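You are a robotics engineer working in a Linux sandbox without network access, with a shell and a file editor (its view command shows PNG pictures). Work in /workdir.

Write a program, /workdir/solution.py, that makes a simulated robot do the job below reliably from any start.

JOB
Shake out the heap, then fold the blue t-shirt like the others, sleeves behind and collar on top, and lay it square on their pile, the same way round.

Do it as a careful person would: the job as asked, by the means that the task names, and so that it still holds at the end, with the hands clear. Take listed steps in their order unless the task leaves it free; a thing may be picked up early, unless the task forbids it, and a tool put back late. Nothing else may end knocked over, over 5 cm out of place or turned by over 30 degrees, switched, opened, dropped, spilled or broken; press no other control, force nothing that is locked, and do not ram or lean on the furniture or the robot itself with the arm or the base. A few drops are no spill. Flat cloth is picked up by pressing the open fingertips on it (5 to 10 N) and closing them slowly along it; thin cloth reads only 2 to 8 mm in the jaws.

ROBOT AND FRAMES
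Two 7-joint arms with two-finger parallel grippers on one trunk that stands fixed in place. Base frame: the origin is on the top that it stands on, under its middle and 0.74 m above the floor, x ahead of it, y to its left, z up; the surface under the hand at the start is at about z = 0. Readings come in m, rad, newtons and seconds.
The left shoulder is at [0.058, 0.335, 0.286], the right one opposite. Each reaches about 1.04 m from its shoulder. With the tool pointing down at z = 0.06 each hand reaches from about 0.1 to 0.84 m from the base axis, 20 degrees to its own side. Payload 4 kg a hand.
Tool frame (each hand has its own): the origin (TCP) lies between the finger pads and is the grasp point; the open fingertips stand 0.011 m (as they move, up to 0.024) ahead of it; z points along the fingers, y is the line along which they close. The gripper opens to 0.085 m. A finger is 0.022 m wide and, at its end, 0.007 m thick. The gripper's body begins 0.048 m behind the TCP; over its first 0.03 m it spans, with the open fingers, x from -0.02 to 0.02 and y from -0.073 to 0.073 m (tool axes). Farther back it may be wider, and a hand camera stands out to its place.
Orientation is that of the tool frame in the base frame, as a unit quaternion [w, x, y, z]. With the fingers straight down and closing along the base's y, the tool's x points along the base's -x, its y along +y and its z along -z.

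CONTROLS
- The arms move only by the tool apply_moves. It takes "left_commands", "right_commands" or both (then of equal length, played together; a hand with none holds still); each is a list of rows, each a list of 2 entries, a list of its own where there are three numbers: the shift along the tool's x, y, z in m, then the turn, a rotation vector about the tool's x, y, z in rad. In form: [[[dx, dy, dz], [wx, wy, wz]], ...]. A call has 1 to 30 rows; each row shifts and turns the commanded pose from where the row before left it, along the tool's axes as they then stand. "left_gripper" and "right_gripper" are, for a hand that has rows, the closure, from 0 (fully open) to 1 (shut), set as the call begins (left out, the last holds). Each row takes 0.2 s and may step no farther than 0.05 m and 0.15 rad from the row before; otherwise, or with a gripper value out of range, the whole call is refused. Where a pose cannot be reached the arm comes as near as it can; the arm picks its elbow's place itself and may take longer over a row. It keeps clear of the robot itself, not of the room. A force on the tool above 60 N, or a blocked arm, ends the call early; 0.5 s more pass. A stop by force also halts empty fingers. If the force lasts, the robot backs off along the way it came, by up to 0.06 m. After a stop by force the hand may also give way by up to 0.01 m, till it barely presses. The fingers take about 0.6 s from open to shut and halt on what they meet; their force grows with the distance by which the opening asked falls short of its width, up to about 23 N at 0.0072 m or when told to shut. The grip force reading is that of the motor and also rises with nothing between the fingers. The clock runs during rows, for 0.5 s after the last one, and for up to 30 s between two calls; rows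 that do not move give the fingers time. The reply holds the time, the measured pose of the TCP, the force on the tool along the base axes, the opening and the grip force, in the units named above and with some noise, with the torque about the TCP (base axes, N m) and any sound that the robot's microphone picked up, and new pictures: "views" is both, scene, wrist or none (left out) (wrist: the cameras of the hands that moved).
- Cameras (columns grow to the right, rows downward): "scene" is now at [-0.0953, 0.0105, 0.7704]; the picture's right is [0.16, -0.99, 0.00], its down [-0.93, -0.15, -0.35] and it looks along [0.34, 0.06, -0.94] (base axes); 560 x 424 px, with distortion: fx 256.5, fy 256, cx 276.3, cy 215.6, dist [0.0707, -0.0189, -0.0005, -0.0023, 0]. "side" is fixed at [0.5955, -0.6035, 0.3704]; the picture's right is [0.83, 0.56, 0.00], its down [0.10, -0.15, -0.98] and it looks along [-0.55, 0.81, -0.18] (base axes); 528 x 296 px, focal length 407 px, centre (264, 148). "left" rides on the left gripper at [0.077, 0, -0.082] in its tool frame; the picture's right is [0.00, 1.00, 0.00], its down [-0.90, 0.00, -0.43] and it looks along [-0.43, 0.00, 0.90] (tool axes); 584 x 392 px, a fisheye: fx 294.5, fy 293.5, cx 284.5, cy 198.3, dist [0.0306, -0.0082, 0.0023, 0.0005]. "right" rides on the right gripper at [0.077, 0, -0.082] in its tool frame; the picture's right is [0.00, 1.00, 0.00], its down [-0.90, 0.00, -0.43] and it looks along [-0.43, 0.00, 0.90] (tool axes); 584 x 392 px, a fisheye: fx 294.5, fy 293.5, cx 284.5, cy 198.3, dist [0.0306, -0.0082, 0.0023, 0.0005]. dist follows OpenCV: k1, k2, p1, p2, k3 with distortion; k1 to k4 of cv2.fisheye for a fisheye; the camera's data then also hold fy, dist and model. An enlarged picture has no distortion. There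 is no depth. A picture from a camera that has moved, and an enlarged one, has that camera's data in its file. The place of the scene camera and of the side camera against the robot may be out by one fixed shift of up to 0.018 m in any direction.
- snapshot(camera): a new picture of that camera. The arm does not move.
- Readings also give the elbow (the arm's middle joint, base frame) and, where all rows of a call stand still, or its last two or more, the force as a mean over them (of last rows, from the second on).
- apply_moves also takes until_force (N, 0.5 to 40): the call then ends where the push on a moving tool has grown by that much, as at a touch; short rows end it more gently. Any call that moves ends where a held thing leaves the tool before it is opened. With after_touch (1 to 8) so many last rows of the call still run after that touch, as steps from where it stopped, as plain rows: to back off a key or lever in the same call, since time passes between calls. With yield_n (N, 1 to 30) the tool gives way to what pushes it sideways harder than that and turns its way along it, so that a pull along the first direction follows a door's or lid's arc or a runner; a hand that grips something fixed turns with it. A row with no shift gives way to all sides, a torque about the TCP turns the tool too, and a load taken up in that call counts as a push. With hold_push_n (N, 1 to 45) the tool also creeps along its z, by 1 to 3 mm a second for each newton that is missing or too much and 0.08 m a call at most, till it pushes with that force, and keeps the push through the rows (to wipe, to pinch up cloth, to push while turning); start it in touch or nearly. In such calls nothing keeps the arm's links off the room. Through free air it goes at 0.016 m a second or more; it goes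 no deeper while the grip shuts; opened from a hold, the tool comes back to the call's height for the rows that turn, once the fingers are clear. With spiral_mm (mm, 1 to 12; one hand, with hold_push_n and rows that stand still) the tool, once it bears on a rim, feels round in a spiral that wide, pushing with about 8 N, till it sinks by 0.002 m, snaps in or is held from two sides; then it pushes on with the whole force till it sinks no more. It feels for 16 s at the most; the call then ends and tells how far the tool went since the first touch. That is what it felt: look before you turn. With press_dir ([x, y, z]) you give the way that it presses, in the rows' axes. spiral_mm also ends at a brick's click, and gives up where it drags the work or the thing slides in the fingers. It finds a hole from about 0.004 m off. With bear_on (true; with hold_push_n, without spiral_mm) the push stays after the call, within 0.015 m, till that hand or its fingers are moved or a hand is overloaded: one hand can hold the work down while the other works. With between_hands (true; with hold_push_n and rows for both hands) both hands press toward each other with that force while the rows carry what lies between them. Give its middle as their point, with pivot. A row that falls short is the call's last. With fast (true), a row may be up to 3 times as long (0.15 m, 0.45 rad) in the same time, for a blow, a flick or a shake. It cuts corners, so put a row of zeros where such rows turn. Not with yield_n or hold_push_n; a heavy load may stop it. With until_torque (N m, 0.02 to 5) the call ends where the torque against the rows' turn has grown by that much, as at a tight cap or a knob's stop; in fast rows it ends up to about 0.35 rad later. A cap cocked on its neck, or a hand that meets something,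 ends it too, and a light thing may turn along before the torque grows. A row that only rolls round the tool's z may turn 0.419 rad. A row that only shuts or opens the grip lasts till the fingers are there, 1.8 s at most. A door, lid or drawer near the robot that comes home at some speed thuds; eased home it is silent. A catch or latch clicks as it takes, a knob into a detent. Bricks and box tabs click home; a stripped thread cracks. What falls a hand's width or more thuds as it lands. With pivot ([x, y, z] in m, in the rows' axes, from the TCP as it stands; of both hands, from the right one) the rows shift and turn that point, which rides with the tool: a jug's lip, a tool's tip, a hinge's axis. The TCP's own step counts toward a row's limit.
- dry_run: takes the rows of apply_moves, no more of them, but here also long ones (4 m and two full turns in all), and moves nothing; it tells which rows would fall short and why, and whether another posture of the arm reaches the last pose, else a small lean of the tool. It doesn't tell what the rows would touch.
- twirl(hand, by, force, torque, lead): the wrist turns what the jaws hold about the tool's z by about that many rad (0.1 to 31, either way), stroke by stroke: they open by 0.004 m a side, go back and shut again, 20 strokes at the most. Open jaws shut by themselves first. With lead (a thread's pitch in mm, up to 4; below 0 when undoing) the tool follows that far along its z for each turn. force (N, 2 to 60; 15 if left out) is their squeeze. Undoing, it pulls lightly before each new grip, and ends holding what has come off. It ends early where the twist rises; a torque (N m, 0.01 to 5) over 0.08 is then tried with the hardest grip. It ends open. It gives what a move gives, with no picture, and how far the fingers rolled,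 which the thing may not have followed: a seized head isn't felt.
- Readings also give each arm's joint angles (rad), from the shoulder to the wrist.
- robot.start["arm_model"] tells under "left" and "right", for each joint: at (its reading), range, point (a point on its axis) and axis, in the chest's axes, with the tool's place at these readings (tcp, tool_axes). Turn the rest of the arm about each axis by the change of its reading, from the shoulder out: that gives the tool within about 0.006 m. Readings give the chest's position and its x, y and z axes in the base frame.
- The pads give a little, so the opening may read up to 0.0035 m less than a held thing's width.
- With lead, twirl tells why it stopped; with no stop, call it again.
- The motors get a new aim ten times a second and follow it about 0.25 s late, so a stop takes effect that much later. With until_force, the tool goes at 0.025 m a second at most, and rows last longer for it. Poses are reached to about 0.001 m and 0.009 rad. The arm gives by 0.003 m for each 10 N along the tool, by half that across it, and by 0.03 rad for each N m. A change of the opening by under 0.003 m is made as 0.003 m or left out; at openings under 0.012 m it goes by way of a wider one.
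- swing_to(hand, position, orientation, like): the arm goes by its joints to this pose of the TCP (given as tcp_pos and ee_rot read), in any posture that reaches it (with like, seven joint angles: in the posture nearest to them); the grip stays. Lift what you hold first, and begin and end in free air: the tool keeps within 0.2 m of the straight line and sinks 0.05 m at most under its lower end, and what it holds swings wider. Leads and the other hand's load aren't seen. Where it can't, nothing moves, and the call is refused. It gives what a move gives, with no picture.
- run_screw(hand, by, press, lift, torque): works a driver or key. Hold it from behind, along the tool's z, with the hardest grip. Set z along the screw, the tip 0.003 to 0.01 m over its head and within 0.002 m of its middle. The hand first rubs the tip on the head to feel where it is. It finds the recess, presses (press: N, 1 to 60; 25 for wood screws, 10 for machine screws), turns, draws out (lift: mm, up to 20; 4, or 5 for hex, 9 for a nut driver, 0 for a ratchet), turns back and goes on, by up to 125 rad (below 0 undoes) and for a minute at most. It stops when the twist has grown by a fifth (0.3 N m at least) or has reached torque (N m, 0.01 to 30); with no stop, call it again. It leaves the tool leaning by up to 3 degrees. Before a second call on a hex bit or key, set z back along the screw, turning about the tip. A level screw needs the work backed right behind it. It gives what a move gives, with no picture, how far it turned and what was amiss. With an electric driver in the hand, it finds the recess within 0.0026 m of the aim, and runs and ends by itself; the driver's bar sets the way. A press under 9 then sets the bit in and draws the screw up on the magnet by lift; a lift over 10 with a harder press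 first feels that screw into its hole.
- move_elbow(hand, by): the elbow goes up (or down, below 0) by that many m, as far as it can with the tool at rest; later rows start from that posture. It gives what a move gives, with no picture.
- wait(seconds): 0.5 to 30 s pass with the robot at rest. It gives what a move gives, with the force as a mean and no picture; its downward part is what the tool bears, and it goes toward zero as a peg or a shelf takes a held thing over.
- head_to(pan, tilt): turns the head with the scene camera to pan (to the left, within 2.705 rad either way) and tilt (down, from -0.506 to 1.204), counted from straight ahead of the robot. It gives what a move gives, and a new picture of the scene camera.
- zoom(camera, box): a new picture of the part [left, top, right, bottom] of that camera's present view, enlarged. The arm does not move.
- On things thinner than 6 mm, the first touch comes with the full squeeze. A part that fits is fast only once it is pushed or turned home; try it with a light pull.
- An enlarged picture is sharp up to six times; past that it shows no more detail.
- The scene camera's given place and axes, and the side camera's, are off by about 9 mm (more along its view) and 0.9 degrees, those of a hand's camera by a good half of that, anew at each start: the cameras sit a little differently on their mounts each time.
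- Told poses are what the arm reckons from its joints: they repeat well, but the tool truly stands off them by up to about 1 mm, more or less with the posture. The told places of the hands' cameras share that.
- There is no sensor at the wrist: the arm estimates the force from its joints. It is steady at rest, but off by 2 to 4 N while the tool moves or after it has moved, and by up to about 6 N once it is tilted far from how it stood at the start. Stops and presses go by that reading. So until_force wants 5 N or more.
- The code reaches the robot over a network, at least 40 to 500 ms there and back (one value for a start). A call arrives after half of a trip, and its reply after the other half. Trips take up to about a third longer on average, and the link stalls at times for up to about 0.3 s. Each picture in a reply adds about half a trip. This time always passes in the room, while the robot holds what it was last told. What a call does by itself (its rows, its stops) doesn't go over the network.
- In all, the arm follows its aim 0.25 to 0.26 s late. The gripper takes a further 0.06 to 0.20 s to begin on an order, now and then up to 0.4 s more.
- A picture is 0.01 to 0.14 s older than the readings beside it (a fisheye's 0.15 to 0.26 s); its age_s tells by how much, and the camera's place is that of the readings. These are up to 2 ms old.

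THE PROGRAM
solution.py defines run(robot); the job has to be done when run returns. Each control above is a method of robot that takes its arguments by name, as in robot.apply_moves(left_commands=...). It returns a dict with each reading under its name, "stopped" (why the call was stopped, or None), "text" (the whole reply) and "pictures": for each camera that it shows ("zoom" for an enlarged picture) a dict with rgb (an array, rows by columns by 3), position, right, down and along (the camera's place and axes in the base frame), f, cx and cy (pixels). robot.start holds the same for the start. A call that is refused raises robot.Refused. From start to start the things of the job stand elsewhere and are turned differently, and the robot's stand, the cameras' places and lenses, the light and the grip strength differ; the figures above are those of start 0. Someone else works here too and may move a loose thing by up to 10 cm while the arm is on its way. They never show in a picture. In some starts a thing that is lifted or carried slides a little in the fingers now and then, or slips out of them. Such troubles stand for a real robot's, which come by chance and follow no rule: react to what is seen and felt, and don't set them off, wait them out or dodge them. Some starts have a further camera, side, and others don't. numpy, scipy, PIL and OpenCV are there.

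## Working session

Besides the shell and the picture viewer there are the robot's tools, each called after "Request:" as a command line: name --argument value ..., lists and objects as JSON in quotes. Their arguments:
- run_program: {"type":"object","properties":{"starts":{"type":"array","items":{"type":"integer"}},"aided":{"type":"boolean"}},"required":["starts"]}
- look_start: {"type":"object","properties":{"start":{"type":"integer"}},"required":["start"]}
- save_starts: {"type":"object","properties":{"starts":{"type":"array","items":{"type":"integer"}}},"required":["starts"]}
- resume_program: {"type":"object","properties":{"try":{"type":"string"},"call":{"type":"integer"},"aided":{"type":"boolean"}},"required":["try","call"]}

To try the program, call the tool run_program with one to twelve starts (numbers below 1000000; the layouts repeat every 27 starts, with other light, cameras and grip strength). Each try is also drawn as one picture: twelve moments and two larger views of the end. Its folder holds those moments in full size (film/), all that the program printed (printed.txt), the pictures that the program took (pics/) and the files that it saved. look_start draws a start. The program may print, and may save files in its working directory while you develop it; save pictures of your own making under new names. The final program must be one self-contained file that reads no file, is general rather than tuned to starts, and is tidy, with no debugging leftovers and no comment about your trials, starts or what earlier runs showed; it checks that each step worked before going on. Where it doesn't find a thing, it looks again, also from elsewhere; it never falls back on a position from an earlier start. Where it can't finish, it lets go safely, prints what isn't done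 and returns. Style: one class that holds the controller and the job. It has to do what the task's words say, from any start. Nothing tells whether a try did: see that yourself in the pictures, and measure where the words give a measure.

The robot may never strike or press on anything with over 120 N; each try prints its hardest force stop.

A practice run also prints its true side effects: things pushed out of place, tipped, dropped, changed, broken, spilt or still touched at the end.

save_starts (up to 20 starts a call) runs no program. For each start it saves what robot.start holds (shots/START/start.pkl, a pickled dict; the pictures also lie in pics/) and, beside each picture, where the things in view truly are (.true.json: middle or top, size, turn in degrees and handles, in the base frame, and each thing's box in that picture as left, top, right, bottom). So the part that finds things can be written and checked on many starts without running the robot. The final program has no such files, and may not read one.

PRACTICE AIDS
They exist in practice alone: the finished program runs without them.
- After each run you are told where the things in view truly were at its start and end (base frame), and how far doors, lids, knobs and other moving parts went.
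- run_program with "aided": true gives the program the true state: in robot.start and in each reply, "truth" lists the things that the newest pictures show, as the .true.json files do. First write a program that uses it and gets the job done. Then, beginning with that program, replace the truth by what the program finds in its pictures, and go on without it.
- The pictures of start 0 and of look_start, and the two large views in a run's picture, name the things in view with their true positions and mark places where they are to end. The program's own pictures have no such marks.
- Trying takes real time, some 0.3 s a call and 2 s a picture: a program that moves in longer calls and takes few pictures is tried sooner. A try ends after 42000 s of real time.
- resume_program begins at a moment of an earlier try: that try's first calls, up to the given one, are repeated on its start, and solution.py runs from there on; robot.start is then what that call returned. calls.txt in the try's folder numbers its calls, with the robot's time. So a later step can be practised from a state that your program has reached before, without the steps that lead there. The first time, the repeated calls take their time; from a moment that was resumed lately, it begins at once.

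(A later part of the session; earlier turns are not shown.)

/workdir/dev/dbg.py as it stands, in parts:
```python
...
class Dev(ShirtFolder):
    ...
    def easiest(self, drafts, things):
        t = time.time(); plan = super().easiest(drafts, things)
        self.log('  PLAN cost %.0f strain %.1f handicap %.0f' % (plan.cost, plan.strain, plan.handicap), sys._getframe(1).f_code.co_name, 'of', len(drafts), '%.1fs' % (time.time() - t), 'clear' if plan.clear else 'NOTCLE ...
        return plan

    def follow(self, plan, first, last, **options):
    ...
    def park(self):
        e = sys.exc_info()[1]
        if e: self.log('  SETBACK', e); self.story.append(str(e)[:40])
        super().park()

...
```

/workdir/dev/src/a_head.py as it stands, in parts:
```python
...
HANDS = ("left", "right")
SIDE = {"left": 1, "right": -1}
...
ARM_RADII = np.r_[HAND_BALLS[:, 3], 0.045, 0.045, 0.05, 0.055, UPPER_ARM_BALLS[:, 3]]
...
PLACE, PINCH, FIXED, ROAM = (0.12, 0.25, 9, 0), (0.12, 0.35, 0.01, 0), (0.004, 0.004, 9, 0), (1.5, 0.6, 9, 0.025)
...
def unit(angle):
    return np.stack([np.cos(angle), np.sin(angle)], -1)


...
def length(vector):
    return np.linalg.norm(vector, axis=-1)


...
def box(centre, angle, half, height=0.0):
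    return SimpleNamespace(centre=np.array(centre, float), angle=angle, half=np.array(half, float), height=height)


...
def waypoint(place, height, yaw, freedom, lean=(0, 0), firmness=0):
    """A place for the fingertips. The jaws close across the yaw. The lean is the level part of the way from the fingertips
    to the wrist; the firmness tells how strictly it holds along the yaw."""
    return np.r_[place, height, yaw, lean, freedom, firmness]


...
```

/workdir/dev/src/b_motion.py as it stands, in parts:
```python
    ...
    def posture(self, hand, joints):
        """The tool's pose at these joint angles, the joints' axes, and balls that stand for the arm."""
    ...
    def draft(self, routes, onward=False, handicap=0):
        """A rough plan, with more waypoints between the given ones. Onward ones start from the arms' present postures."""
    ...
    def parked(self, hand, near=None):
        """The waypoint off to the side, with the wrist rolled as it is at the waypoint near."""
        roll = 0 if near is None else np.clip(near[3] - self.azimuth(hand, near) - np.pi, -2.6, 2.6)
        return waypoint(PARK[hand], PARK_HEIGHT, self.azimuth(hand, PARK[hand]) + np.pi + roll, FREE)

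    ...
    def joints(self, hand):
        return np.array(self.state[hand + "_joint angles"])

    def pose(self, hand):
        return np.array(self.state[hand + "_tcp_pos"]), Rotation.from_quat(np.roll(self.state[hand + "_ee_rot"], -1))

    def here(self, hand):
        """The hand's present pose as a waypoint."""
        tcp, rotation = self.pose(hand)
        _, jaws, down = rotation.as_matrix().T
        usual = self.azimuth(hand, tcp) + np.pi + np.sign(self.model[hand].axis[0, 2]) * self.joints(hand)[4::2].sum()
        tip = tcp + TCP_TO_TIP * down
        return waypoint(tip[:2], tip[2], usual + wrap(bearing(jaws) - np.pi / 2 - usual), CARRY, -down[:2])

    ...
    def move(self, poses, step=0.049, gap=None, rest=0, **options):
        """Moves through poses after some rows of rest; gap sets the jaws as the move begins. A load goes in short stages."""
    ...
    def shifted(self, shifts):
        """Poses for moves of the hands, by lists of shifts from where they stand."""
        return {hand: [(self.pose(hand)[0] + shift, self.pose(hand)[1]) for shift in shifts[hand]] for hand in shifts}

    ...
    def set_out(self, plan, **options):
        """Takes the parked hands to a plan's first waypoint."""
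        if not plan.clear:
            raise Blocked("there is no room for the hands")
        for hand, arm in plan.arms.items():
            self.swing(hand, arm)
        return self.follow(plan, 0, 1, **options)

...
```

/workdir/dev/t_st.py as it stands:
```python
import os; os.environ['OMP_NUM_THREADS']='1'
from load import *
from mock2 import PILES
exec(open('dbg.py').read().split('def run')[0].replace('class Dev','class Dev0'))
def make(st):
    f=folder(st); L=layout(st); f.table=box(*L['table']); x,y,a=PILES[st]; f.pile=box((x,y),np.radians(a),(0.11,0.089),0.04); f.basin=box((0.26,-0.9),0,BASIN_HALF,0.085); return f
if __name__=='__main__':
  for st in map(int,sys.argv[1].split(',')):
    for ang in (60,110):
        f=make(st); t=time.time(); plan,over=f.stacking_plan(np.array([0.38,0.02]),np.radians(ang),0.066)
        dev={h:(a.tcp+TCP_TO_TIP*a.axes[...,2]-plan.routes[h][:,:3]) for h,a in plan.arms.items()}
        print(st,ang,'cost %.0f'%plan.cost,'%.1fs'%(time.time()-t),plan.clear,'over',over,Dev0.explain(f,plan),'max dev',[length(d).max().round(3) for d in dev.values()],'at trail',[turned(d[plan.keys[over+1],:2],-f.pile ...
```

```bash
cd /workdir/dev; cat src/c_see*
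```

```text
    # ---- Pictures ----

    def picture(self, camera, around=None):
        """A new picture, enlarged to what shows the points around, if any are given."""
        picture = dict(self.call("snapshot", camera=camera)["pictures"][camera], camera=camera)
        return picture if around is None else self.enlarged(picture, around)

    def enlarged(self, picture, around):
        pixels = self.project(picture, np.asarray(around, float))
        size = np.array(picture["rgb"].shape[1::-1])
        half = np.minimum((np.ptp(pixels, axis=0) / size).max(), 1) * size / 2
        middle = np.clip((pixels.min(0) + pixels.max(0)) / 2, half, size - half)
        reply = self.call("zoom", camera=picture["camera"], box=np.r_[middle - half, middle + half].astype(int).tolist())
        return dict(reply["pictures"]["zoom"], camera=picture["camera"])

    def in_camera(self, picture, points, mount):
        """Points in a camera's true axes. Its mount's error is a turn, an offset, and a shift against the robot."""
        turn, offset, shift = mount[picture["camera"]].reshape(3, 3)
        axes = np.array([picture["right"], picture["down"], picture["along"]])
        return ((points - picture["position"] - shift) @ axes.T - offset) @ Rotation.from_rotvec(turn).as_matrix()

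    def project(self, picture, points):
        x, y, z = np.moveaxis(self.in_camera(picture, points, self.mount), -1, 0)
        k = picture.get("dist", np.zeros(5))
        if picture.get("model") == "fisheye":
            angle = np.arctan2(np.hypot(x, y), z)
            scale = angle * np.polyval([*k[3::-1], 1], angle ** 2) / np.maximum(np.hypot(x, y), 1e-9)
            x, y, seen = x * scale, y * scale, angle < 1.2
        else:
            x, y = x / np.maximum(z, 1e-3), y / np.maximum(z, 1e-3)
            r2 = x * x + y * y
            scale, seen = np.polyval([k[4], k[1], k[0], 1], r2), r2 < 2.5
            x, y = (x * scale + 2 * k[2] * x * y + k[3] * (r2 + 2 * x * x),
                    y * scale + 2 * k[3] * x * y + k[2] * (r2 + 2 * y * y))
        pixels = np.stack([picture["f"] * x + picture["cx"], picture.get("fy", picture["f"]) * y + picture["cy"]], -1)
        return np.where(seen[..., None], pixels, -1e3)

    def sample(self, picture, points):
        """The colours that a picture shows at a grid of points, and where it shows them at all."""
        pixels = self.project(picture, points).astype(np.float32)
        colours = cv2.remap(picture["rgb"].astype(np.float32), pixels, None, cv2.INTER_LINEAR, borderMode=cv2.BORDER_REPLICATE)
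        return colours, np.all((pixels >= 0) & (pixels <= np.array(picture["rgb"].shape[1::-1]) - 1), -1)

    def top_view(self, picture, area, cell, height=0.0):
        """A picture laid on a level rectangle: its colours, where they are valid, and each cell's place."""
        steps = [np.arange(-half, half + cell / 2, cell) for half in area.half]
        places = area.centre + turned(np.stack(np.meshgrid(*steps), -1), area.angle)
        return *self.sample(picture, lifted(places, height)), places

    @staticmethod
    def blue(colours):
        red, green, blue = np.moveaxis(colours, -1, 0)
        return (blue > 1.35 * red + 8) & (green > 1.25 * red + 4)

    @staticmethod
    def yellow(colours):
        red, green, blue = np.moveaxis(colours, -1, 0)
        return (green > 1.55 * blue + 8) & (green > 0.72 * red) & (red > 60)

    @staticmethod
    def blob(mask):
        """The largest patch of a mask with its holes filled."""
        mask = cv2.morphologyEx(mask.astype(np.uint8), cv2.MORPH_OPEN, np.ones((3, 3), np.uint8))
        contours = cv2.findContours(mask, cv2.RETR_EXTERNAL, cv2.CHAIN_APPROX_NONE)[0]
        largest = sorted(contours, key=cv2.contourArea)[-1:]
        return cv2.drawContours(np.zeros_like(mask), largest, -1, 1, cv2.FILLED) > 0

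    @staticmethod
    def hull(mask):
        mask = mask.astype(np.uint8)
        return (cv2.fillConvexPoly(mask, cv2.convexHull(cv2.findNonZero(mask)), 1) if mask.any() else mask) > 0

    # ---- Calibration: the table's grain must fall on the same places in all pictures ----

    def grain(self, picture, area, cell):
        colours, seen, places = self.top_view(picture, area, cell)
        light = np.log(colours.mean(-1) + 5)
        plain = seen & ~self.blue(colours) & ~self.yellow(colours) & (box_distance(self.table, places) < -0.01)
        plain &= np.abs(light - np.median(light[plain])) < 0.4
        plain &= (self.clearance(places, []) > 0.01) & (box_distance(self.basin, places) > 0.04)
        detail = cv2.GaussianBlur(light, (0, 0), 1.0) - cv2.GaussianBlur(light, (0, 0), 4.0)
        return np.clip(detail, -0.03, 0.03), cv2.erode(plain.astype(np.uint8), np.ones((11, 11), np.uint8)) > 0, places

    @staticmethod
    def matches(first, second, search, size=40):
        """Patches of one grain map found again in another: both places, and how sharply each way is told."""
        (detail, plain, places), (other, other_plain, _) = first, second
        cell, found, sums = length(places[0, 1] - places[0, 0]), [], []
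        for row, column in itertools.product(*(range(search, n - size - search, size // 2) for n in detail.shape)):
            patch = np.s_[row:row + size, column:column + size]
            if plain[patch].all() and other_plain[patch].all():
                window = other[row - search:row + size + search, column - search:column + size + search]
                sums.append(cv2.matchTemplate(window, detail[patch], cv2.TM_CCOEFF_NORMED))
                _, peak, _, (x, y) = cv2.minMaxLoc(sums[-1])
                if peak < 0.5 or not (0 < x < 2 * search and 0 < y < 2 * search):
                    continue
                slope = np.array(np.gradient(sums[-1][y - 1:y + 2, x - 1:x + 2]))[::-1, 1, 1]
                near = sums[-1][y - 1:y + 2, x - 1:x + 2]
                mixed = (near[0, 2] + near[2, 0] - near[0, 0] - near[2, 2]) / 4
                curve = np.array([[2 * peak - near[1, 0] - near[1, 2], mixed], [mixed, 2 * peak - near[0, 1] - near[2, 1]]])
                if np.linalg.eigvalsh(curve)[0] > 0.003:
                    shift = np.array([x, y]) - search + np.clip(np.linalg.solve(curve, slope), -1, 1)
                    place = places[patch].mean((0, 1))
                    found.append((place, place + shift * cell, np.linalg.cholesky(curve).T))
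        return found

    def on_table(self, picture, places, mount):
        """Where what was put at these places comes to lie under other mounts."""
        rays = self.in_camera(picture, lifted(places, 0), self.mount)
        frame = self.in_camera(picture, np.vstack([np.zeros(3), np.eye(3)]), mount)
        back = np.linalg.inv(frame[1:] - frame[0])
        eye, rays = -frame[0] @ back, rays @ back
        return eye[:2] - rays[:, :2] * eye[2] / rays[:, 2:]

    def calibrate(self, overviews, close_ups):
        """Fits the cameras' mounts; returns how many patches of grain agree with the fit."""
        area, cell = box((0.15, 0), 0, (0.6, 0.6)), 0.002
        spread = {camera: np.repeat([0.009, 0.006, 0.008] if camera == "scene" else [0.005, 0.003, 1e-5], 3)
                  for camera in self.mount}
        pictures = overviews + close_ups

        def mounts(values):
            return {camera: part * spread[camera] for camera, part in zip(spread, values.reshape(-1, 9))}

        def misfits(values):
            return np.concatenate([np.zeros((0, 2))] + [np.einsum("nij,nj->ni", sharpness, self.on_table(
                one, here, mounts(values)) - self.on_table(other, there, mounts(values))) / (0.2 * cell)
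                for one, other, here, there, sharpness in pairs])

        def residuals(values, tolerance):
            misfit = misfits(values)
            size = length(misfit)[:, None] / tolerance + 1e-9
            return np.r_[values, (misfit * np.sqrt(np.log1p(size ** 2)) / size).ravel()]

        values = np.zeros(9 * len(spread))
        for search, tolerances in ((24, (8, 3, 1.5)), (8, (2, 1))):
            maps, pairs = [self.grain(picture, area, cell) for picture in pictures], []
            for i, j in itertools.combinations(range(len(pictures)), 2):
                found = self.matches(maps[i], maps[j], search)
                if found:
                    pairs.append((pictures[i], pictures[j], *map(np.array, zip(*found))))
            for tolerance in tolerances:
                values = least_squares(residuals, values, args=(tolerance,), max_nfev=12).x
            agreeing = int((length(misfits(values)) < 1.5).sum())
            self.mount = mounts(values)
        return agreeing

    # ---- Finding the table, the basin and the pile ----

    @staticmethod
    def best_rectangle(score, places, seed, angles):
        """The rectangle round the seed that holds the greatest sum of a score map."""
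        cell, side = length(places[0, 1] - places[0, 0]), max(score.shape)
        centre = (seed - places[0, 0]) / cell
        best = (-np.inf,)
        for angle in angles:
            basis = turned(np.eye(2), angle).T
            upright = cv2.warpAffine(score.astype(np.float32), np.c_[basis, centre - basis.sum(1) * (side - 0.5)],
                                     (2 * side, 2 * side), flags=cv2.INTER_LINEAR | cv2.WARP_INVERSE_MAP)
            sums = cv2.integral(upright - 1e-3)
            low, high = np.full(2, side - 12), np.full(2, side + 12)
            for axis in (0, 1) * 3:
                table = sums if axis == 0 else sums.T
                run = table[high[1 - axis]] - table[low[1 - axis]]
                low[axis], high[axis] = run[:side].argmin(), side + run[side:].argmax()
                total = run[high[axis]] - run[low[axis]]
            if total > best[0]:
                best = (total, box(seed + turned((low + high) / 2 - side, angle) * cell, angle, (high - low) / 2 * cell))
        return best[1]

    def fit_rectangle(self, score, places, seed):
        rough = self.best_rectangle(score, places, seed, np.radians(np.arange(0, 90, 5)))
        return self.best_rectangle(score, places, seed, rough.angle + np.radians(np.arange(-4, 4.1, 0.5)))

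    def find_table(self, pictures):
        """The table top is the rectangle that is coloured like the ground round the robot's middle."""
        total = count = 0
        for picture in pictures:
            colours, seen, places = self.top_view(picture, box((0.1, 0), 0, (0.9, 0.9)), 0.006)
            shade = np.log(cv2.GaussianBlur(colours, (0, 0), 1.0) + 5)
            shade -= np.median(shade[seen & (length(places - (0.08, 0.03)) < 0.25)], 0)
            light = shade.mean(-1)
            unlike = np.hypot(np.minimum(light, 0) / 0.33, length(shade - light[..., None]) / 0.14)
            cloth = self.blue(colours) | self.yellow(colours)
            total, count = total + np.clip(2 - 2 * unlike, -1, 0.7) * (seen & ~cloth), count + seen
        return self.fit_rectangle(total / np.maximum(count, 1), places, np.array([0.15, 0.0]))

    def find_basin(self, picture, near, radius):
        """The basin shows four edges at its rim and four dark grooves at its foot. Returns how clear they are, and the basin."""
        def search(centre, reach, cell, angles):
            best, layers, (long, short) = (-np.inf,), [], np.round((BASIN_HALF - 0.002) / cell).astype(int)
            for height, blur, darkest in ((BASIN_HEIGHT, 0.8, 0.5), (0.003, 0.003 / cell, 0.8)):
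                colours, seen, places = self.top_view(picture, box(centre, 0, (reach + 0.2,) * 2), cell, height)
                light = np.log(colours.mean(-1) + 20)
                free = seen & (box_distance(self.table, places) < 0.12) & ~self.blue(colours) & ~self.yellow(colours)
                layers += [cv2.GaussianBlur(light, (0, 0), blur), free & (light > np.median(light[free]) - darkest)]
            layers, middle = np.dstack(layers).astype(np.float32), (len(seen) - 1) / 2
            inside = np.abs(np.arange(len(seen)) - middle) * cell <= reach
            for angle in angles:
                warp = cv2.getRotationMatrix2D((middle, middle), np.degrees(angle), 1)
                rim, rim_free, foot, foot_free = np.moveaxis(cv2.warpAffine(layers, warp, seen.shape), -1, 0)
                score = 0
                for axis, offset, run in ((1, long, short), (0, short, long)):
                    edge = np.abs(np.gradient(rim, axis=axis)) - np.abs(np.gradient(rim, axis=1 - axis))
                    groove = sum(np.roll(foot, sense * round(0.012 / cell), axis) - foot for sense in (-1, 1))
                    for line in (np.clip(edge, 0, 0.05) * rim_free + 0.001, np.clip(groove, 0, 0.15) * foot_free + 0.03):
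                        line = np.log(cv2.blur(line, (int(1.7 * run) | 1, 3) if axis == 0 else (3, int(1.7 * run) | 1)))
                        score = score + np.roll(line, offset, axis) + np.roll(line, -offset, axis)
                row, column = np.unravel_index(np.where(np.outer(inside, inside), score, -np.inf).argmax(), seen.shape)
                if score[row, column] > best[0]:
                    best = (score[row, column], places.mean((0, 1)) + turned([column - middle, row - middle], angle) * cell, angle)
            return best

        _, centre, angle = search(near, radius, 0.004, np.radians(np.arange(0, 180, 3)))
        score, centre, angle = search(centre, 0.015, 0.002, angle + np.radians(np.arange(-3, 3.1, 0.5)))
        return np.exp(score / 8), box(centre, angle, BASIN_HALF, BASIN_HEIGHT)

    def find_pile(self, picture):
        """The pile's top as a rectangle whose angle points to its collar, or None."""
        colours, seen, places = self.top_view(picture, box((0, 0.1), 0, (0.7, 0.7)), 0.005, PILE_HEIGHT)
        top = self.blob(self.yellow(colours) & seen & (box_distance(self.table, places) < 0.01))
        if not 0.02 < top.sum() * 0.005 ** 2 < 0.07:
            return None
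        seed = places[top].mean(0)
        colours, seen, places = self.top_view(picture, box(seed, 0, (0.18, 0.18)), 0.0015, PILE_HEIGHT)
        pile = self.fit_rectangle(2.0 * self.blob(self.yellow(colours) & seen) - 1, places, seed)
        if pile.half[1] > pile.half[0]:
            pile = box(pile.centre, pile.angle + np.pi / 2, pile.half[::-1])
        light = np.log(self.top_view(picture, box(pile.centre, pile.angle, pile.half - (0.01, 0.03)), 0.001, PILE_HEIGHT)[0].mean(-1) + 5)
        seams = np.abs(cv2.GaussianBlur(light, (0, 0), 2) - cv2.GaussianBlur(light, (0, 0), 6)).mean(0)
        collar = pile.angle + np.pi * (seams[:32].mean() > seams[-32:].mean())
        return box(pile.centre + COLLAR_RISE / 2 * unit(collar), wrap(collar), pile.half + (COLLAR_RISE / 2, 0), PILE_HEIGHT)

    # ---- Finding the shirt ----

    def find_print(self, colours, cloth, places):
        """Where on the cloth the print's yellow body shows, and its pale wings, which are its upper part. Either may be None."""
        body = self.yellow(colours) & cloth & (colours[..., 0] > 0.7 * colours[cloth, 2].sum() / max(cloth.sum(), 1))
        if self.blob(body).sum() * CELL ** 2 < 1e-4:
            return None, None
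        middle = places[body].mean(0)
        red = colours[..., 0]
        pale = cloth & ~self.blue(colours) & (colours[..., 2] > 0.7 * red) & (red > 0.6 * np.median(red[body]))
        wings = self.blob(pale & (length(places - middle) < 0.05))
        return middle, places[wings].mean(0) if wings.sum() * CELL ** 2 > 2e-4 else None

    def find_shirt(self, pictures, height=0.006):
        """The ground that the shirt covers in all of the pictures at once, or None."""
        covered, found = True, False
        for picture in pictures:
            colours, seen, places = self.top_view(picture, box(self.table.centre, 0, (0.78, 0.78)), CELL, height)
            yellow = self.yellow(colours) & (box_distance(self.pile, places) > 0.05) & (box_distance(self.table, places) < 0)
            cloth = (self.blue(colours) | yellow) & seen & (box_distance(self.table, places) < 0.05)
            cloth = self.blob(cv2.morphologyEx(cloth.astype(np.uint8), cv2.MORPH_CLOSE, np.ones((3, 3) if len(pictures) == 1 else (5, 5), np.uint8)))
            covered, found = covered & (cloth | ~seen | (colours.mean(-1) < 45)), found | cloth
        mask = self.blob(covered & found).astype(np.uint8)
        if mask.sum() * CELL ** 2 < 0.04 * SHIRT_AREA:
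            return None
        columns, rows = cv2.findContours(mask, cv2.RETR_EXTERNAL, cv2.CHAIN_APPROX_NONE)[0][0][:, 0].T
        outside, inside = (cv2.distanceTransform(part, cv2.DIST_L2, cv2.DIST_MASK_PRECISE) for part in (1 - mask, mask))
        emblem, wings = self.find_print(colours, cloth, places)
        return SimpleNamespace(
            mask=mask, places=places, points=places[mask > 0], rim=places[rows, columns], emblem=emblem, wings=wings,
            share=mask.sum() * CELL ** 2 / SHIRT_AREA, distance=(outside - inside + mask - 0.5) * CELL)

    @staticmethod
    def outside(shirt, points):
        """How far plane points lie outside the shirt, negative on it."""
        return map_coordinates(shirt.distance, np.moveaxis(points - shirt.places[0, 0], -1, 0)[::-1] / CELL, order=1, mode="nearest")

    def fit_shape(self, shirt, edge, guesses, tries=1):
        """Fits points of an outline to the shirt's. Returns the misfit, and the frame at the hem's middle facing the collar."""
        inner = edge * 0.8 + (0.03, 0)

        def misfit(pose):
            on_edge, within = (self.outside(shirt, pose[..., None, :2] + turned(part, pose[..., 2:])) for part in (edge, inner))
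            return np.minimum(np.abs(on_edge), 0.02).mean(-1) + np.clip(within, 0, 0.02).mean(-1)

        misfits, fits = misfit(guesses), []
        while np.isfinite(misfits).any() and len(fits) < tries:
            best = guesses[misfits.argmin()]
            misfits[np.abs(wrap(guesses[:, 2] - best[2])) < 0.4] = np.inf
            fit = minimize(misfit, best, method="Nelder-Mead", options=dict(
                initial_simplex=best + np.vstack([np.zeros(3), np.diag([0.01, 0.01, 0.05])]), xatol=3e-4, fatol=1e-5))
            fits.append((fit.fun, box(fit.x[:2], wrap(fit.x[2]), (0, 0))))
        return min(fits, key=lambda fit: fit[0], default=(np.inf, None))

    def fit_hem(self, shirt):
        """Fits the shirt's lower part, however the rest lies. An edge that the print comes near to is a fold, not the hem."""
        edge, rim = along_edges(OUTLINE, 90), shirt.rim[::3]
        one, other = (rim[i] for i in np.nonzero(np.abs(length(rim[:, None] - rim) - HEM_WIDTH + 0.01) < 0.025))
        guesses = np.c_[(one + other) / 2, bearing(other - one) + np.pi / 2]
        if shirt.emblem is not None:
            guesses = guesses[((shirt.emblem - guesses[:, :2]) * unit(guesses[:, 2])).sum(1) > 0.1]
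        return self.fit_shape(shirt, edge[edge[:, 0] < 0.16], guesses, 4)

    def fit_front(self, shirt):
        """Fits the shirt as lying face up, with each side spread or tucked under, and with its hem maybe turned over.

        The frame also tells which sides are spread, by how much the hem falls short, and what share of the rest is filled."""
        middle, fits = shirt.points.mean(0), []
        angles = bearing(shirt.emblem - middle) + np.arange(-0.8, 0.81, 0.04)
        guesses = np.c_[shirt.emblem - turned(PRINT_AT, angles), angles]
        for spread in ((), (1,), (-1,), (1, -1)):
            left, right = (1 if side in spread else self.CREASE for side in (1, -1))
            edge = along_edges(np.clip(OUTLINE, (0, -right), (1, left)), 140)
            firm = (edge[:, 0] > 0.06) & ((np.abs(edge[:, 0] - 0.31) > 0.085) | (np.abs(edge[:, 1]) < 0.105))
            misfit, frame = self.fit_shape(shirt, edge[firm], guesses)
            along, across = local(frame, shirt.points).T
            frame.short = along[np.abs(across) < 0.04].min(initial=0.1)
            edge[:, 0] = np.maximum(edge[:, 0], frame.short)
            frame.spread, frame.filled = spread, shirt.share * SHIRT_AREA / cv2.contourArea(edge.astype(np.float32))
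            fits.append((misfit, frame))
        return min(fits, key=lambda fit: fit[0])

    def flank(self, shirt, frame, side):
        """How far out a side of the shirt lies at the stations along it."""
        along, across = local(frame, shirt.points).T
        return np.array([(side * across[np.abs(along - station) < 0.01]).max(initial=0) for station in STATIONS])

    def has_moved(self, colour, before, after):
        """Whether a colour shows in new places; an arm can only hide it."""
        old, new = (colour(picture["rgb"].astype(np.float32)) for picture in (before, after))
        thing = self.blob(old)
        new &= after["rgb"].max(-1) > 0.6 * np.median(before["rgb"][thing].max(-1))
        new &= cv2.dilate(thing.astype(np.uint8), np.ones((41, 41), np.uint8)) > 0
        new &= cv2.dilate((old | thing).astype(np.uint8), np.ones((5, 5), np.uint8)) == 0
        return self.blob(new).sum() > 25
```

```bash
cd /workdir/dev; export OMP_NUM_THREADS=1; cat t_pk.py; python3 t_pk.py 016 162,163,165,166,167,170,173,174,178,181,183,184; cat t_bench.py; cat all2.sh; cat x3.py
```

```text
from load import *
run=sys.argv[1]; ims=[]
for st in map(int,sys.argv[2].split(',')):
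    f=folder(st); N=sorted(glob.glob(f'/workdir/runs/{run}_start{st}/look*.pkl')); d=pickle.load(open(N[-1],'rb')); f.mount=d['mount']; p=d['pile']
    T={t['name']:t for t in d['truth']}
    if '-v' in sys.argv:
        for n,t in T.items(): print(st,n,{k:v for k,v in t.items() if k not in('name',)})
    b=[t for n,t in T.items() if 'blue' in n][0]
    print(st,'pile',p.centre.round(3),round(np.degrees(p.angle),1),p.half.round(3),'corners',local(p,np.array(b['own_corners'])[:,:2]).round(3).tolist(),'neck',local(p,np.array(b['neck'][:2])).round(3),'top',b['top_z'],'open',b['lies_open'])
    col,s,pl=f.top_view(d['picture'],box(p.centre,p.angle,(0.16,0.16)),0.0008,0.055); im=show(col*s[...,None]+128*~s[...,None])
    for m,c in ((0,(0,0,255)),(0.025,(0,255,0))):
        h=(np.array([0.0945,0.1145])+m)/0.0008; cv2.rectangle(im,tuple((200-h).astype(int).tolist()),tuple((200+h).astype(int).tolist()),c,1)
    cv2.putText(im,str(st),(3,14),0,0.5,(0,0,255),1); ims.append(im)
while len(ims)%4: ims.append(ims[0]*0)
cv2.imwrite('/tmp/a.png',np.vstack([np.hstack(ims[i:i+4]) for i in range(0,len(ims),4)]))
162 pile [-0.154  0.425] 14.5 [0.109 0.088] corners [[0.086, 0.074], [0.059, -0.054], [0.052, 0.009], [0.036, -0.007]] neck [0.096 0.006] top 0.077 open 0.3
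163 pile [-0.134  0.453] 44.0 [0.109 0.088] corners [[0.075, 0.114], [0.099, -0.051], [0.027, 0.029], [0.035, 0.006]] neck [ 0.098 -0.003] top 0.08 open 0.29
165 pile [-0.164  0.235] 60.0 [0.108 0.086] corners [[0.082, 0.049], [0.048, -0.057], [0.042, -0.029], [0.049, 0.016]] neck [0.1   0.001] top 0.077 open 0.3
166 pile [-0.104  0.448] 15.5 [0.109 0.088] corners [[0.084, 0.101], [0.076, -0.09], [0.028, 0.006], [0.019, 0.015]] neck [0.099 0.001] top 0.075 open 0.32
167 pile [-0.16   0.232] 29.0 [0.11  0.088] corners [[0.081, 0.054], [0.081, -0.065], [0.016, -0.023], [0.017, 0.001]] neck [ 0.094 -0.015] top 0.08 open 0.28
170 pile [-0.139  0.462] 55.5 [0.109 0.087] corners [[0.097, 0.101], [0.091, -0.053], [0.035, -0.013], [0.038, 0.035]] neck [0.096 0.   ] top 0.073 open 0.31
173 pile [-0.228  0.37 ] 11.5 [0.11  0.088] corners [[0.086, 0.12], [0.066, -0.063], [0.038, -0.012], [0.032, 0.018]] neck [ 0.095 -0.005] top 0.076 open 0.3
174 pile [-0.097  0.439] 43.5 [0.109 0.088] corners [[0.088, 0.071], [0.089, -0.098], [0.032, 0.001], [0.025, 0.025]] neck [ 0.099 -0.012] top 0.08 open 0.3
178 pile [-0.171  0.282] 50.5 [0.109 0.087] corners [[0.081, 0.05], [0.071, -0.116], [0.033, -0.012], [0.02, -0.002]] neck [ 0.098 -0.007] top 0.075 open 0.3
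181 pile [-0.212  0.126] 113.0 [0.11  0.087] corners [[0.089, 0.058], [0.081, -0.062], [0.027, -0.008], [0.014, 0.014]] neck [ 0.092 -0.012] top 0.077 open 0.29
183 pile [-0.098  0.456] 66.5 [0.109 0.087] corners [[0.062, 0.123], [0.094, -0.07], [0.047, -0.011], [0.036, 0.003]] neck [0.103 0.009] top 0.082 open 0.3
184 pile [-0.197  0.321] 35.5 [0.109 0.088] corners [[0.243, -0.667], [0.268, -0.618], [0.239, -0.522], [0.196, -0.638]] neck [ 0.173 -0.564] top 0.11 open 0.18
from t_st import *
from multiprocessing import Pool
HALF=float(sys.argv[1]); V=eval(sys.argv[2]) if len(sys.argv)>2 else {}
CASES=[(st,a) for st in (8,10,12,21,0,4,19,3,9,13) for a in (75,124)]
def dense_gap(f,plan):
    J={h:np.concatenate([np.linspace(p,q,5,endpoint=False) for p,q in zip(a.joints,a.joints[1:])]) for h,a in plan.arms.items()}
    B=[f.posture(h,J[h]).balls for h in HANDS]; D=(length(B[0][:,:,None]-B[1][:,None])-ARM_RADII[:,None]-ARM_RADII).min((1,2))
    return round(float(D.min()),3),int(np.searchsorted(plan.keys,D.argmin()/5))
def one(c):
    f=make(c[0]); vars(f).update(V); t=time.time(); plan,over=f.stacking_plan(np.array([0.39,0.0]),np.radians(c[1]),HALF)
    k=plan.keys[4]; cam=[round(float(SIDE[h]*plan.arms[h].axes[k,:2,0]@unit(np.radians(c[1]+90)))) for h in HANDS]
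    line=plan.routes['left'][:,:2]-plan.routes['right'][:,:2]; line/=length(line)[:,None]
    roll=np.array([SIDE[h]*-(plan.arms[h].axes[:,:2,2]*line).sum(1) for h in HANDS]); d=roll-roll[:,k:k+1]; r=lambda x:np.round(x,2).tolist()
    jump=max(np.abs(np.diff(a.joints[plan.keys[2]:plan.keys[over+8]],axis=0)).max() for a in plan.arms.values())
    return round(plan.cost),'%.0fs'%(time.time()-t),dense_gap(f,plan),cam,r(roll[:,k]),'top',r(d[:,plan.keys[5]]),'min',r(d[:,plan.keys[5]:plan.keys[over+1]].min(1)),'touch',r(d[:,plan.keys[over+1]]),'jump',r(jump),'over',over,Dev0.explain(f,plan)
if __name__=='__main__':
    t=time.time(); R=Pool(2).map(one,CASES)
    for c,r in zip(CASES,R): print(c,*r)
    print('sum',sum(r[0] for r in R),'%.0fs'%(time.time()-t))
#!/bin/bash
export OMP_NUM_THREADS=1 OPENBLAS_NUM_THREADS=1
one(){ for st in "$@"; do out=$(python3 mock2.py $st | grep -E "ERR|^\[" | sed -E 's/[0-9.]+\/[0-9]+\/[0-9.]+\/[0-9]+ //g; s/on pile [^,]*,//' | tr -d "',"); echo "$st $(grep 'PLAN cost' /tmp/mock$st.txt | grep -v close_ups | awk '{printf "%s:%s%s ",substr($8,1,3),$3,($12=="clear"?"":"!")}') short $(grep -c SHORT /tmp/mock$st.txt) miss $(grep -c MISS /tmp/mock$st.txt) $(grep LAID /tmp/mock$st.txt | sed -n 2p) $out"; done; }
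A=($@); [ $# = 0 ] && A=(0 1 2 3 4 5 6 7 8 9 10 11 12 13 14 15 16 17 18 19 20 21 22 24 25); n=$(( (${#A[@]}+1)/2 ))
one ${A[@]:0:$n} > /tmp/o1 & one ${A[@]:$n} > /tmp/o2; wait; cat /tmp/o1 /tmp/o2


def trial(f, robot):
    f.survey(); f.log('table', f.table, 'pile', f.pile, f.thing('yellow'))
    f.make_room(); f.log('basin', f.basin, f.thing('basin'), 'middle', f.middle)
    try:
        spots = sorted(f.flat_spots, key=lambda s: s[2])
        for (_, place, angle), half in ((spots[-1], 0.045), (spots[1 + f.st % 5], 0.054)):
            plan, over = f.stacking_plan(place + 0.21 * unit(angle), angle + 0.08, half)
            f.log(plan.keys, over)
            try:
                f.set_out(plan, gap=0.06); f.follow(plan, 1, 3, views='scene')
                f.travel(f.stretch_of(plan, 4, 6), step=0.03, gap=0.008)
                f.follow(plan, 6, over, step=0.035, gap=0.008); f.follow(plan, over, over + 5, step=0.025); f.let_go(plan, over + 6, 0.03)
                print('through', round(np.degrees(angle)), round(plan.cost))
            except Setback as e:
                print('FAILED', round(np.degrees(angle)), round(plan.cost), e); f.log('FAILED', e)
                with suppress(Setback): f.retrace(plan, 6, over + 6)
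                f.park()
    finally:
        f.find_shirt = lambda *a: None
        f.restore_basin()
        print(f.story)
```

View /tmp/a.png

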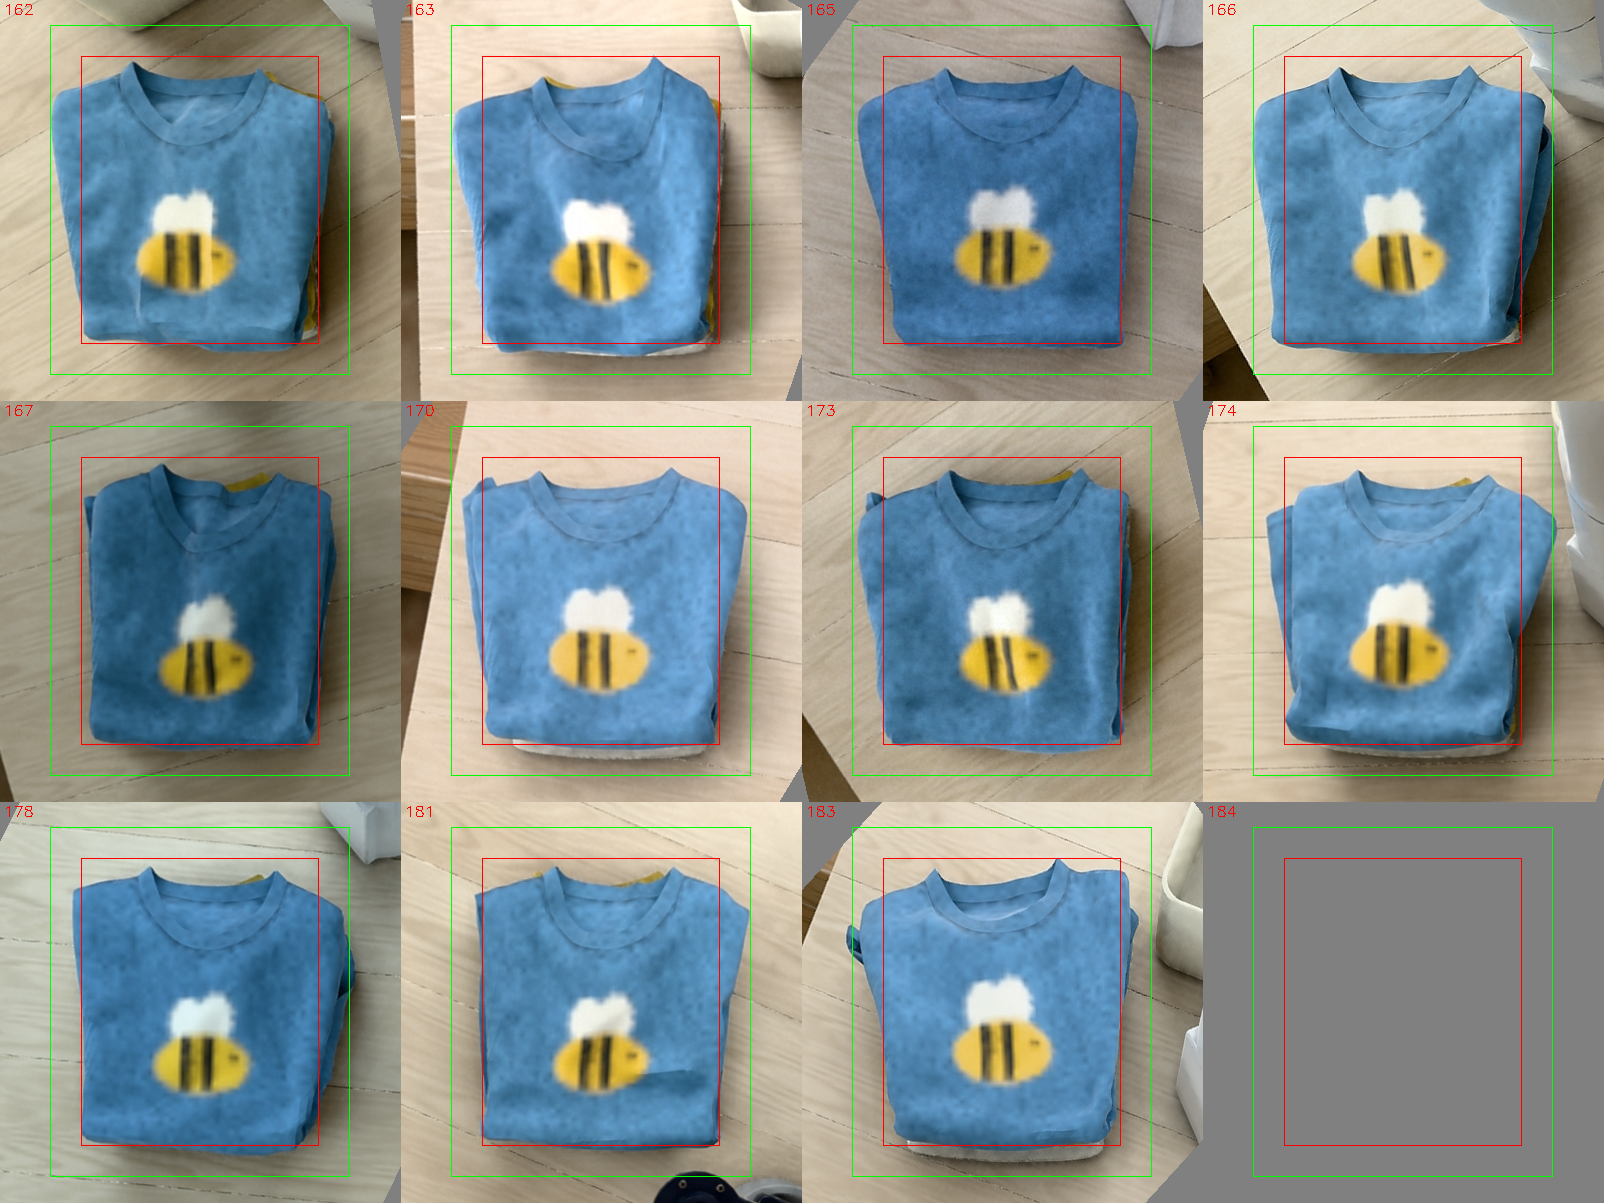

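```bash
cd /workdir; head -20 runs/017_start0/calls.txt | cut -c1-160; cat runs/017_start0/printed.txt; cat dev/build.sh; grep -n "STEP stack" -B6 runs/016_start162/log.txt | cut -c1-200; tail -3 runs/016_start162/log.txt | cut -c1-300
```

```text
1 1.0 s apply_moves
2 2.0 s apply_moves
3 4.1 s swing_to
4 8.7 s swing_to
5 23.5 s swing_to
6 25.4 s swing_to
7 29.8 s apply_moves
8 29.9 s dry_run
9 34.4 s apply_moves
10 35.3 s swing_to
11 36.2 s swing_to
12 40.6 s apply_moves
13 40.7 s dry_run
14 45.1 s apply_moves
15 54.7 s swing_to
16 56.4 s swing_to
17 60.9 s apply_moves
18 61.0 s dry_run
19 65.4 s apply_moves
20 66.5 s swing_to
t 1798474911.1411126
t 1798475352.928972
real 442 clock 146.3
#!/bin/bash
cd /workdir/dev; cat src/[a-f]_*.py > /workdir/solution.py
for n in "$@"; do cat $n >> /workdir/solution.py; done
571-188 snapshot[] picture<turn_head<look clock None real 2/8397 
572-189 zoom[] enlarged<look<look clock None real 2/8400 
573-  LOOK 8 share 0.54 emblem [0.45517456 0.04511646] {'name': 'blue t-shirt', 'centre': [0.413, 0.009, 0.009], 'corners': [[0.329, -0.22, 0.013], [0.6, 0.07, 0.01], [0.47, 0.204, 0.002], [0.187, -0.
574-  FRONT 0.0039 namespace(centre=array([ 0.26499849, -0.15233486]), angle=np.float64(0.8111089088744738), half=array([0., 0.]), height=0.0, short=np.float64(-0.00523130845648043), spread=(), filled
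575-  FLANKS [[0.095, 0.095, 0.092, 0.089, 0.089, 0.088, 0.086, 0.085, 0.085, 0.084, 0.084, 0.085, 0.086, 0.088, 0.09, 0.091, 0.093], [0.094, 0.092, 0.091, 0.089, 0.087, 0.084, 0.08, 0.079, 0.079, 0.0
576-  HEM 0.0064 namespace(centre=array([0.30647795, 0.01988039]), angle=np.float64(-0.7999720839464501), half=array([0., 0.]), height=0.0)
577:  STEP stack
  STEP check_basin
  BASIN scene 0.12 0.0685 [0.517 0.051] 132 ([0.519, 0.052, 0.043], -48.0)
['basin', '0.19/99/0.00/99', 'ends', '0.30/99/0.00/11', 'ends', '0.64/10/0.81/6', 'hem', '0.67/10/0.85/8', 'shoulders', '0.65/8/0.96/9', 'hem', '1.01/1/1.03/2', 'tuck', '0.76/3/0.99/7', 'tuck', '0.54/4/1.01/6', '[0.435 0.177]', 'stack', 'on pile True [-0.12  -0.105] [0.11  0.119] look 9', 'basin', '
```

```bash
cd /workdir/dev; ls ../shots | head -40 | tr '\n' ' '; cat > x5.py <<'E'


def run(robot):
    print('t', time.time(), os.getcwd(), list(robot.start)[:40])
    if 'arm_model' not in robot.start:
        robot.start['arm_model'] = pickle.load(open('/workdir/shots/0/start.pkl', 'rb'))['arm_model']
    os.environ['ST'] = '0'
    f = Dev(robot); first = robot.start['clock'] < 20
    f.park(); f.basin = box((0.55, 0), 0, (0.25, 0.25), 0.09)
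    mid, ang = np.array([0.36, 0.0]), np.radians(70)
    for flips, lean in ((((-1, 1), 0.0), ((-1, 1), 0.12)) if first else (((-1, 0), 0.0), ((0, 0), 0.0))):
            yaw = ang + np.pi / 2; out = unit(yaw)
            ch = {h: [waypoint(mid + SIDE[h] * 0.1 * out, 0.2, yaw + np.pi * k, FIXED, SIDE[h] * lean * out)] for h, k in zip(HANDS, flips)}
            plan = f.easiest([f.draft({h: [f.parked(h, r[0]), *r] for h, r in ch.items()})], [])
            f.set_out(plan, gap=0.06)
            cam = [round(float(SIDE[h] * f.pose(h)[1].as_matrix()[:2, 0] @ out)) for h in HANDS]
            back = f.shifted({h: [np.zeros(3)] for h in HANDS})
            f.move(f.shifted({h: [np.r_[-SIDE[h] * 0.015 * out, 0]] for h in HANDS}))
            r = f.move(f.shifted({h: [np.r_[-SIDE[h] * 0.065 * out, 0]] for h in HANDS}), step=0.0021, until_force=6, views='both')
            B = [f.posture(h, f.joints(h)).balls for h in HANDS]; D = length(B[0][:, None] - B[1]) - ARM_RADII[:, None] - ARM_RADII
            print('PROBE', cam, lean, 'half %.4f' % (length(f.here('left')[:2] - f.here('right')[:2]) / 2), r['stopped'], 'model gap %.3f' % D.min(), np.unravel_index(D.argmin(), D.shape))
            f.move(back); f.follow(plan, 1, 0)
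    print('t', time.time())
E
./build.sh dbg.py x5.py; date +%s
```

```text
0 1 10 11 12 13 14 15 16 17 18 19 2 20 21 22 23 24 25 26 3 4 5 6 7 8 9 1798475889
```

Request:
resume_program --try "017_start0" --call 4 --aided true

```text
start 0: the program ran to its end; ended at 56 s after 15 calls; force stops 0; side effects: none; picture: runs/018_start0/film.png
truly, at the start (base frame, m): blue t-shirt middle [0.154, 0.104, 0.033], its own corners (two of the hem, then the upper outer ends) [[0.204, 0.051, 0.002], [0.155, 0.092, 0.002], [0.193, 0.202, 0.001], [0.138, 0.008, 0.001]], the middle of its top edge [0.102, 0.179, 0.002], 20% lying open; washing basin middle [0.519, 0.055, 0.043], turned -48.0 degrees
truly, at the end (base frame, m): blue t-shirt middle [0.154, 0.104, 0.033], its own corners (two of the hem, then the upper outer ends) [[0.204, 0.051, 0.002], [0.155, 0.092, 0.002], [0.193, 0.202, 0.001], [0.138, 0.008, 0.001]], the middle of its top edge [0.102, 0.179, 0.002], 20% lying open
t 1798476019.0397143 /workdir/runs/018_start0 ['stopped', 'text', 'clock', 'left_tcp_pos', 'left_ee_rot', 'left_force', 'left_wrist_torque', 'left_finger_gap', 'left_finger_force', 'left_joint angles', 'left_elbow', 'right_tcp_pos', 'right_ee_rot', 'right_force', 'right_wrist_torque', 'right_finger_gap', 'right_finger_force', 'right_joint angles', 'right_elbow', 'chest position', 'chest axes', 'head pan, tilt', 'truth', 'pictures', 'arm_model']
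PROBE [1, -1] 0.0 half 0.0750 stopped in row 8 (left hand): the force on the tool changed by as much as was asked (hand on the other arm); the commanded pose now lies on the row's line, as far along as the tool got model gap -0.003 (np.int64(6), np.int64(7))
PROBE [1, -1] 0.12 half 0.0571 stopped in row 8 (left hand): the force on the tool changed by as much as was asked (hand on the other arm); the commanded pose now lies on the row's line, as far along as the tool got model gap -0.008 (np.int64(6), np.int64(7))
t 1798476185.8610647
```

Request:
resume_program --try "017_start0" --call 9 --aided true

```text
start 0: the program ran to its end; ended at 89 s after 16 calls; force stops 0; side effects: none; picture: runs/019_start0/film.png
truly, at the start (base frame, m): blue t-shirt middle [0.154, 0.104, 0.033], its own corners (two of the hem, then the upper outer ends) [[0.204, 0.051, 0.002], [0.155, 0.092, 0.002], [0.193, 0.202, 0.001], [0.138, 0.008, 0.001]], the middle of its top edge [0.102, 0.179, 0.002], 20% lying open; washing basin middle [0.519, 0.055, 0.043], turned -48.0 degrees
truly, at the end (base frame, m): blue t-shirt middle [0.154, 0.104, 0.033], its own corners (two of the hem, then the upper outer ends) [[0.204, 0.051, 0.002], [0.155, 0.092, 0.002], [0.193, 0.202, 0.001], [0.138, 0.008, 0.001]], the middle of its top edge [0.102, 0.179, 0.002], 20% lying open
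t 1798476415.566855 /workdir/runs/019_start0 ['stopped', 'text', 'clock', 'left_tcp_pos', 'left_ee_rot', 'left_force', 'left_wrist_torque', 'left_finger_gap', 'left_finger_force', 'left_joint angles', 'left_elbow', 'right_tcp_pos', 'right_ee_rot', 'right_force', 'right_wrist_torque', 'right_finger_gap', 'right_finger_force', 'right_joint angles', 'right_elbow', "left joints allow a turn about the tool's z of", "right joints allow a turn about the tool's z of", 'chest position', 'chest axes', 'head pan, tilt', 'truth', 'pictures', 'arm_model']
PROBE [1, 1] 0.0 half 0.0526 stopped in row 3 (right hand): the force on the tool changed by as much as was asked (hand on the other arm); the commanded pose now lies on the row's line, as far along as the tool got model gap 0.002 (np.int64(11), np.int64(11))
PROBE [-1, 1] 0.0 half 0.0740 stopped in row 8 (left hand): the force on the tool changed by as much as was asked (hand on the other arm); the commanded pose now lies on the row's line, as far along as the tool got model gap -0.004 (np.int64(7), np.int64(6))
t 1798476668.7715938
```

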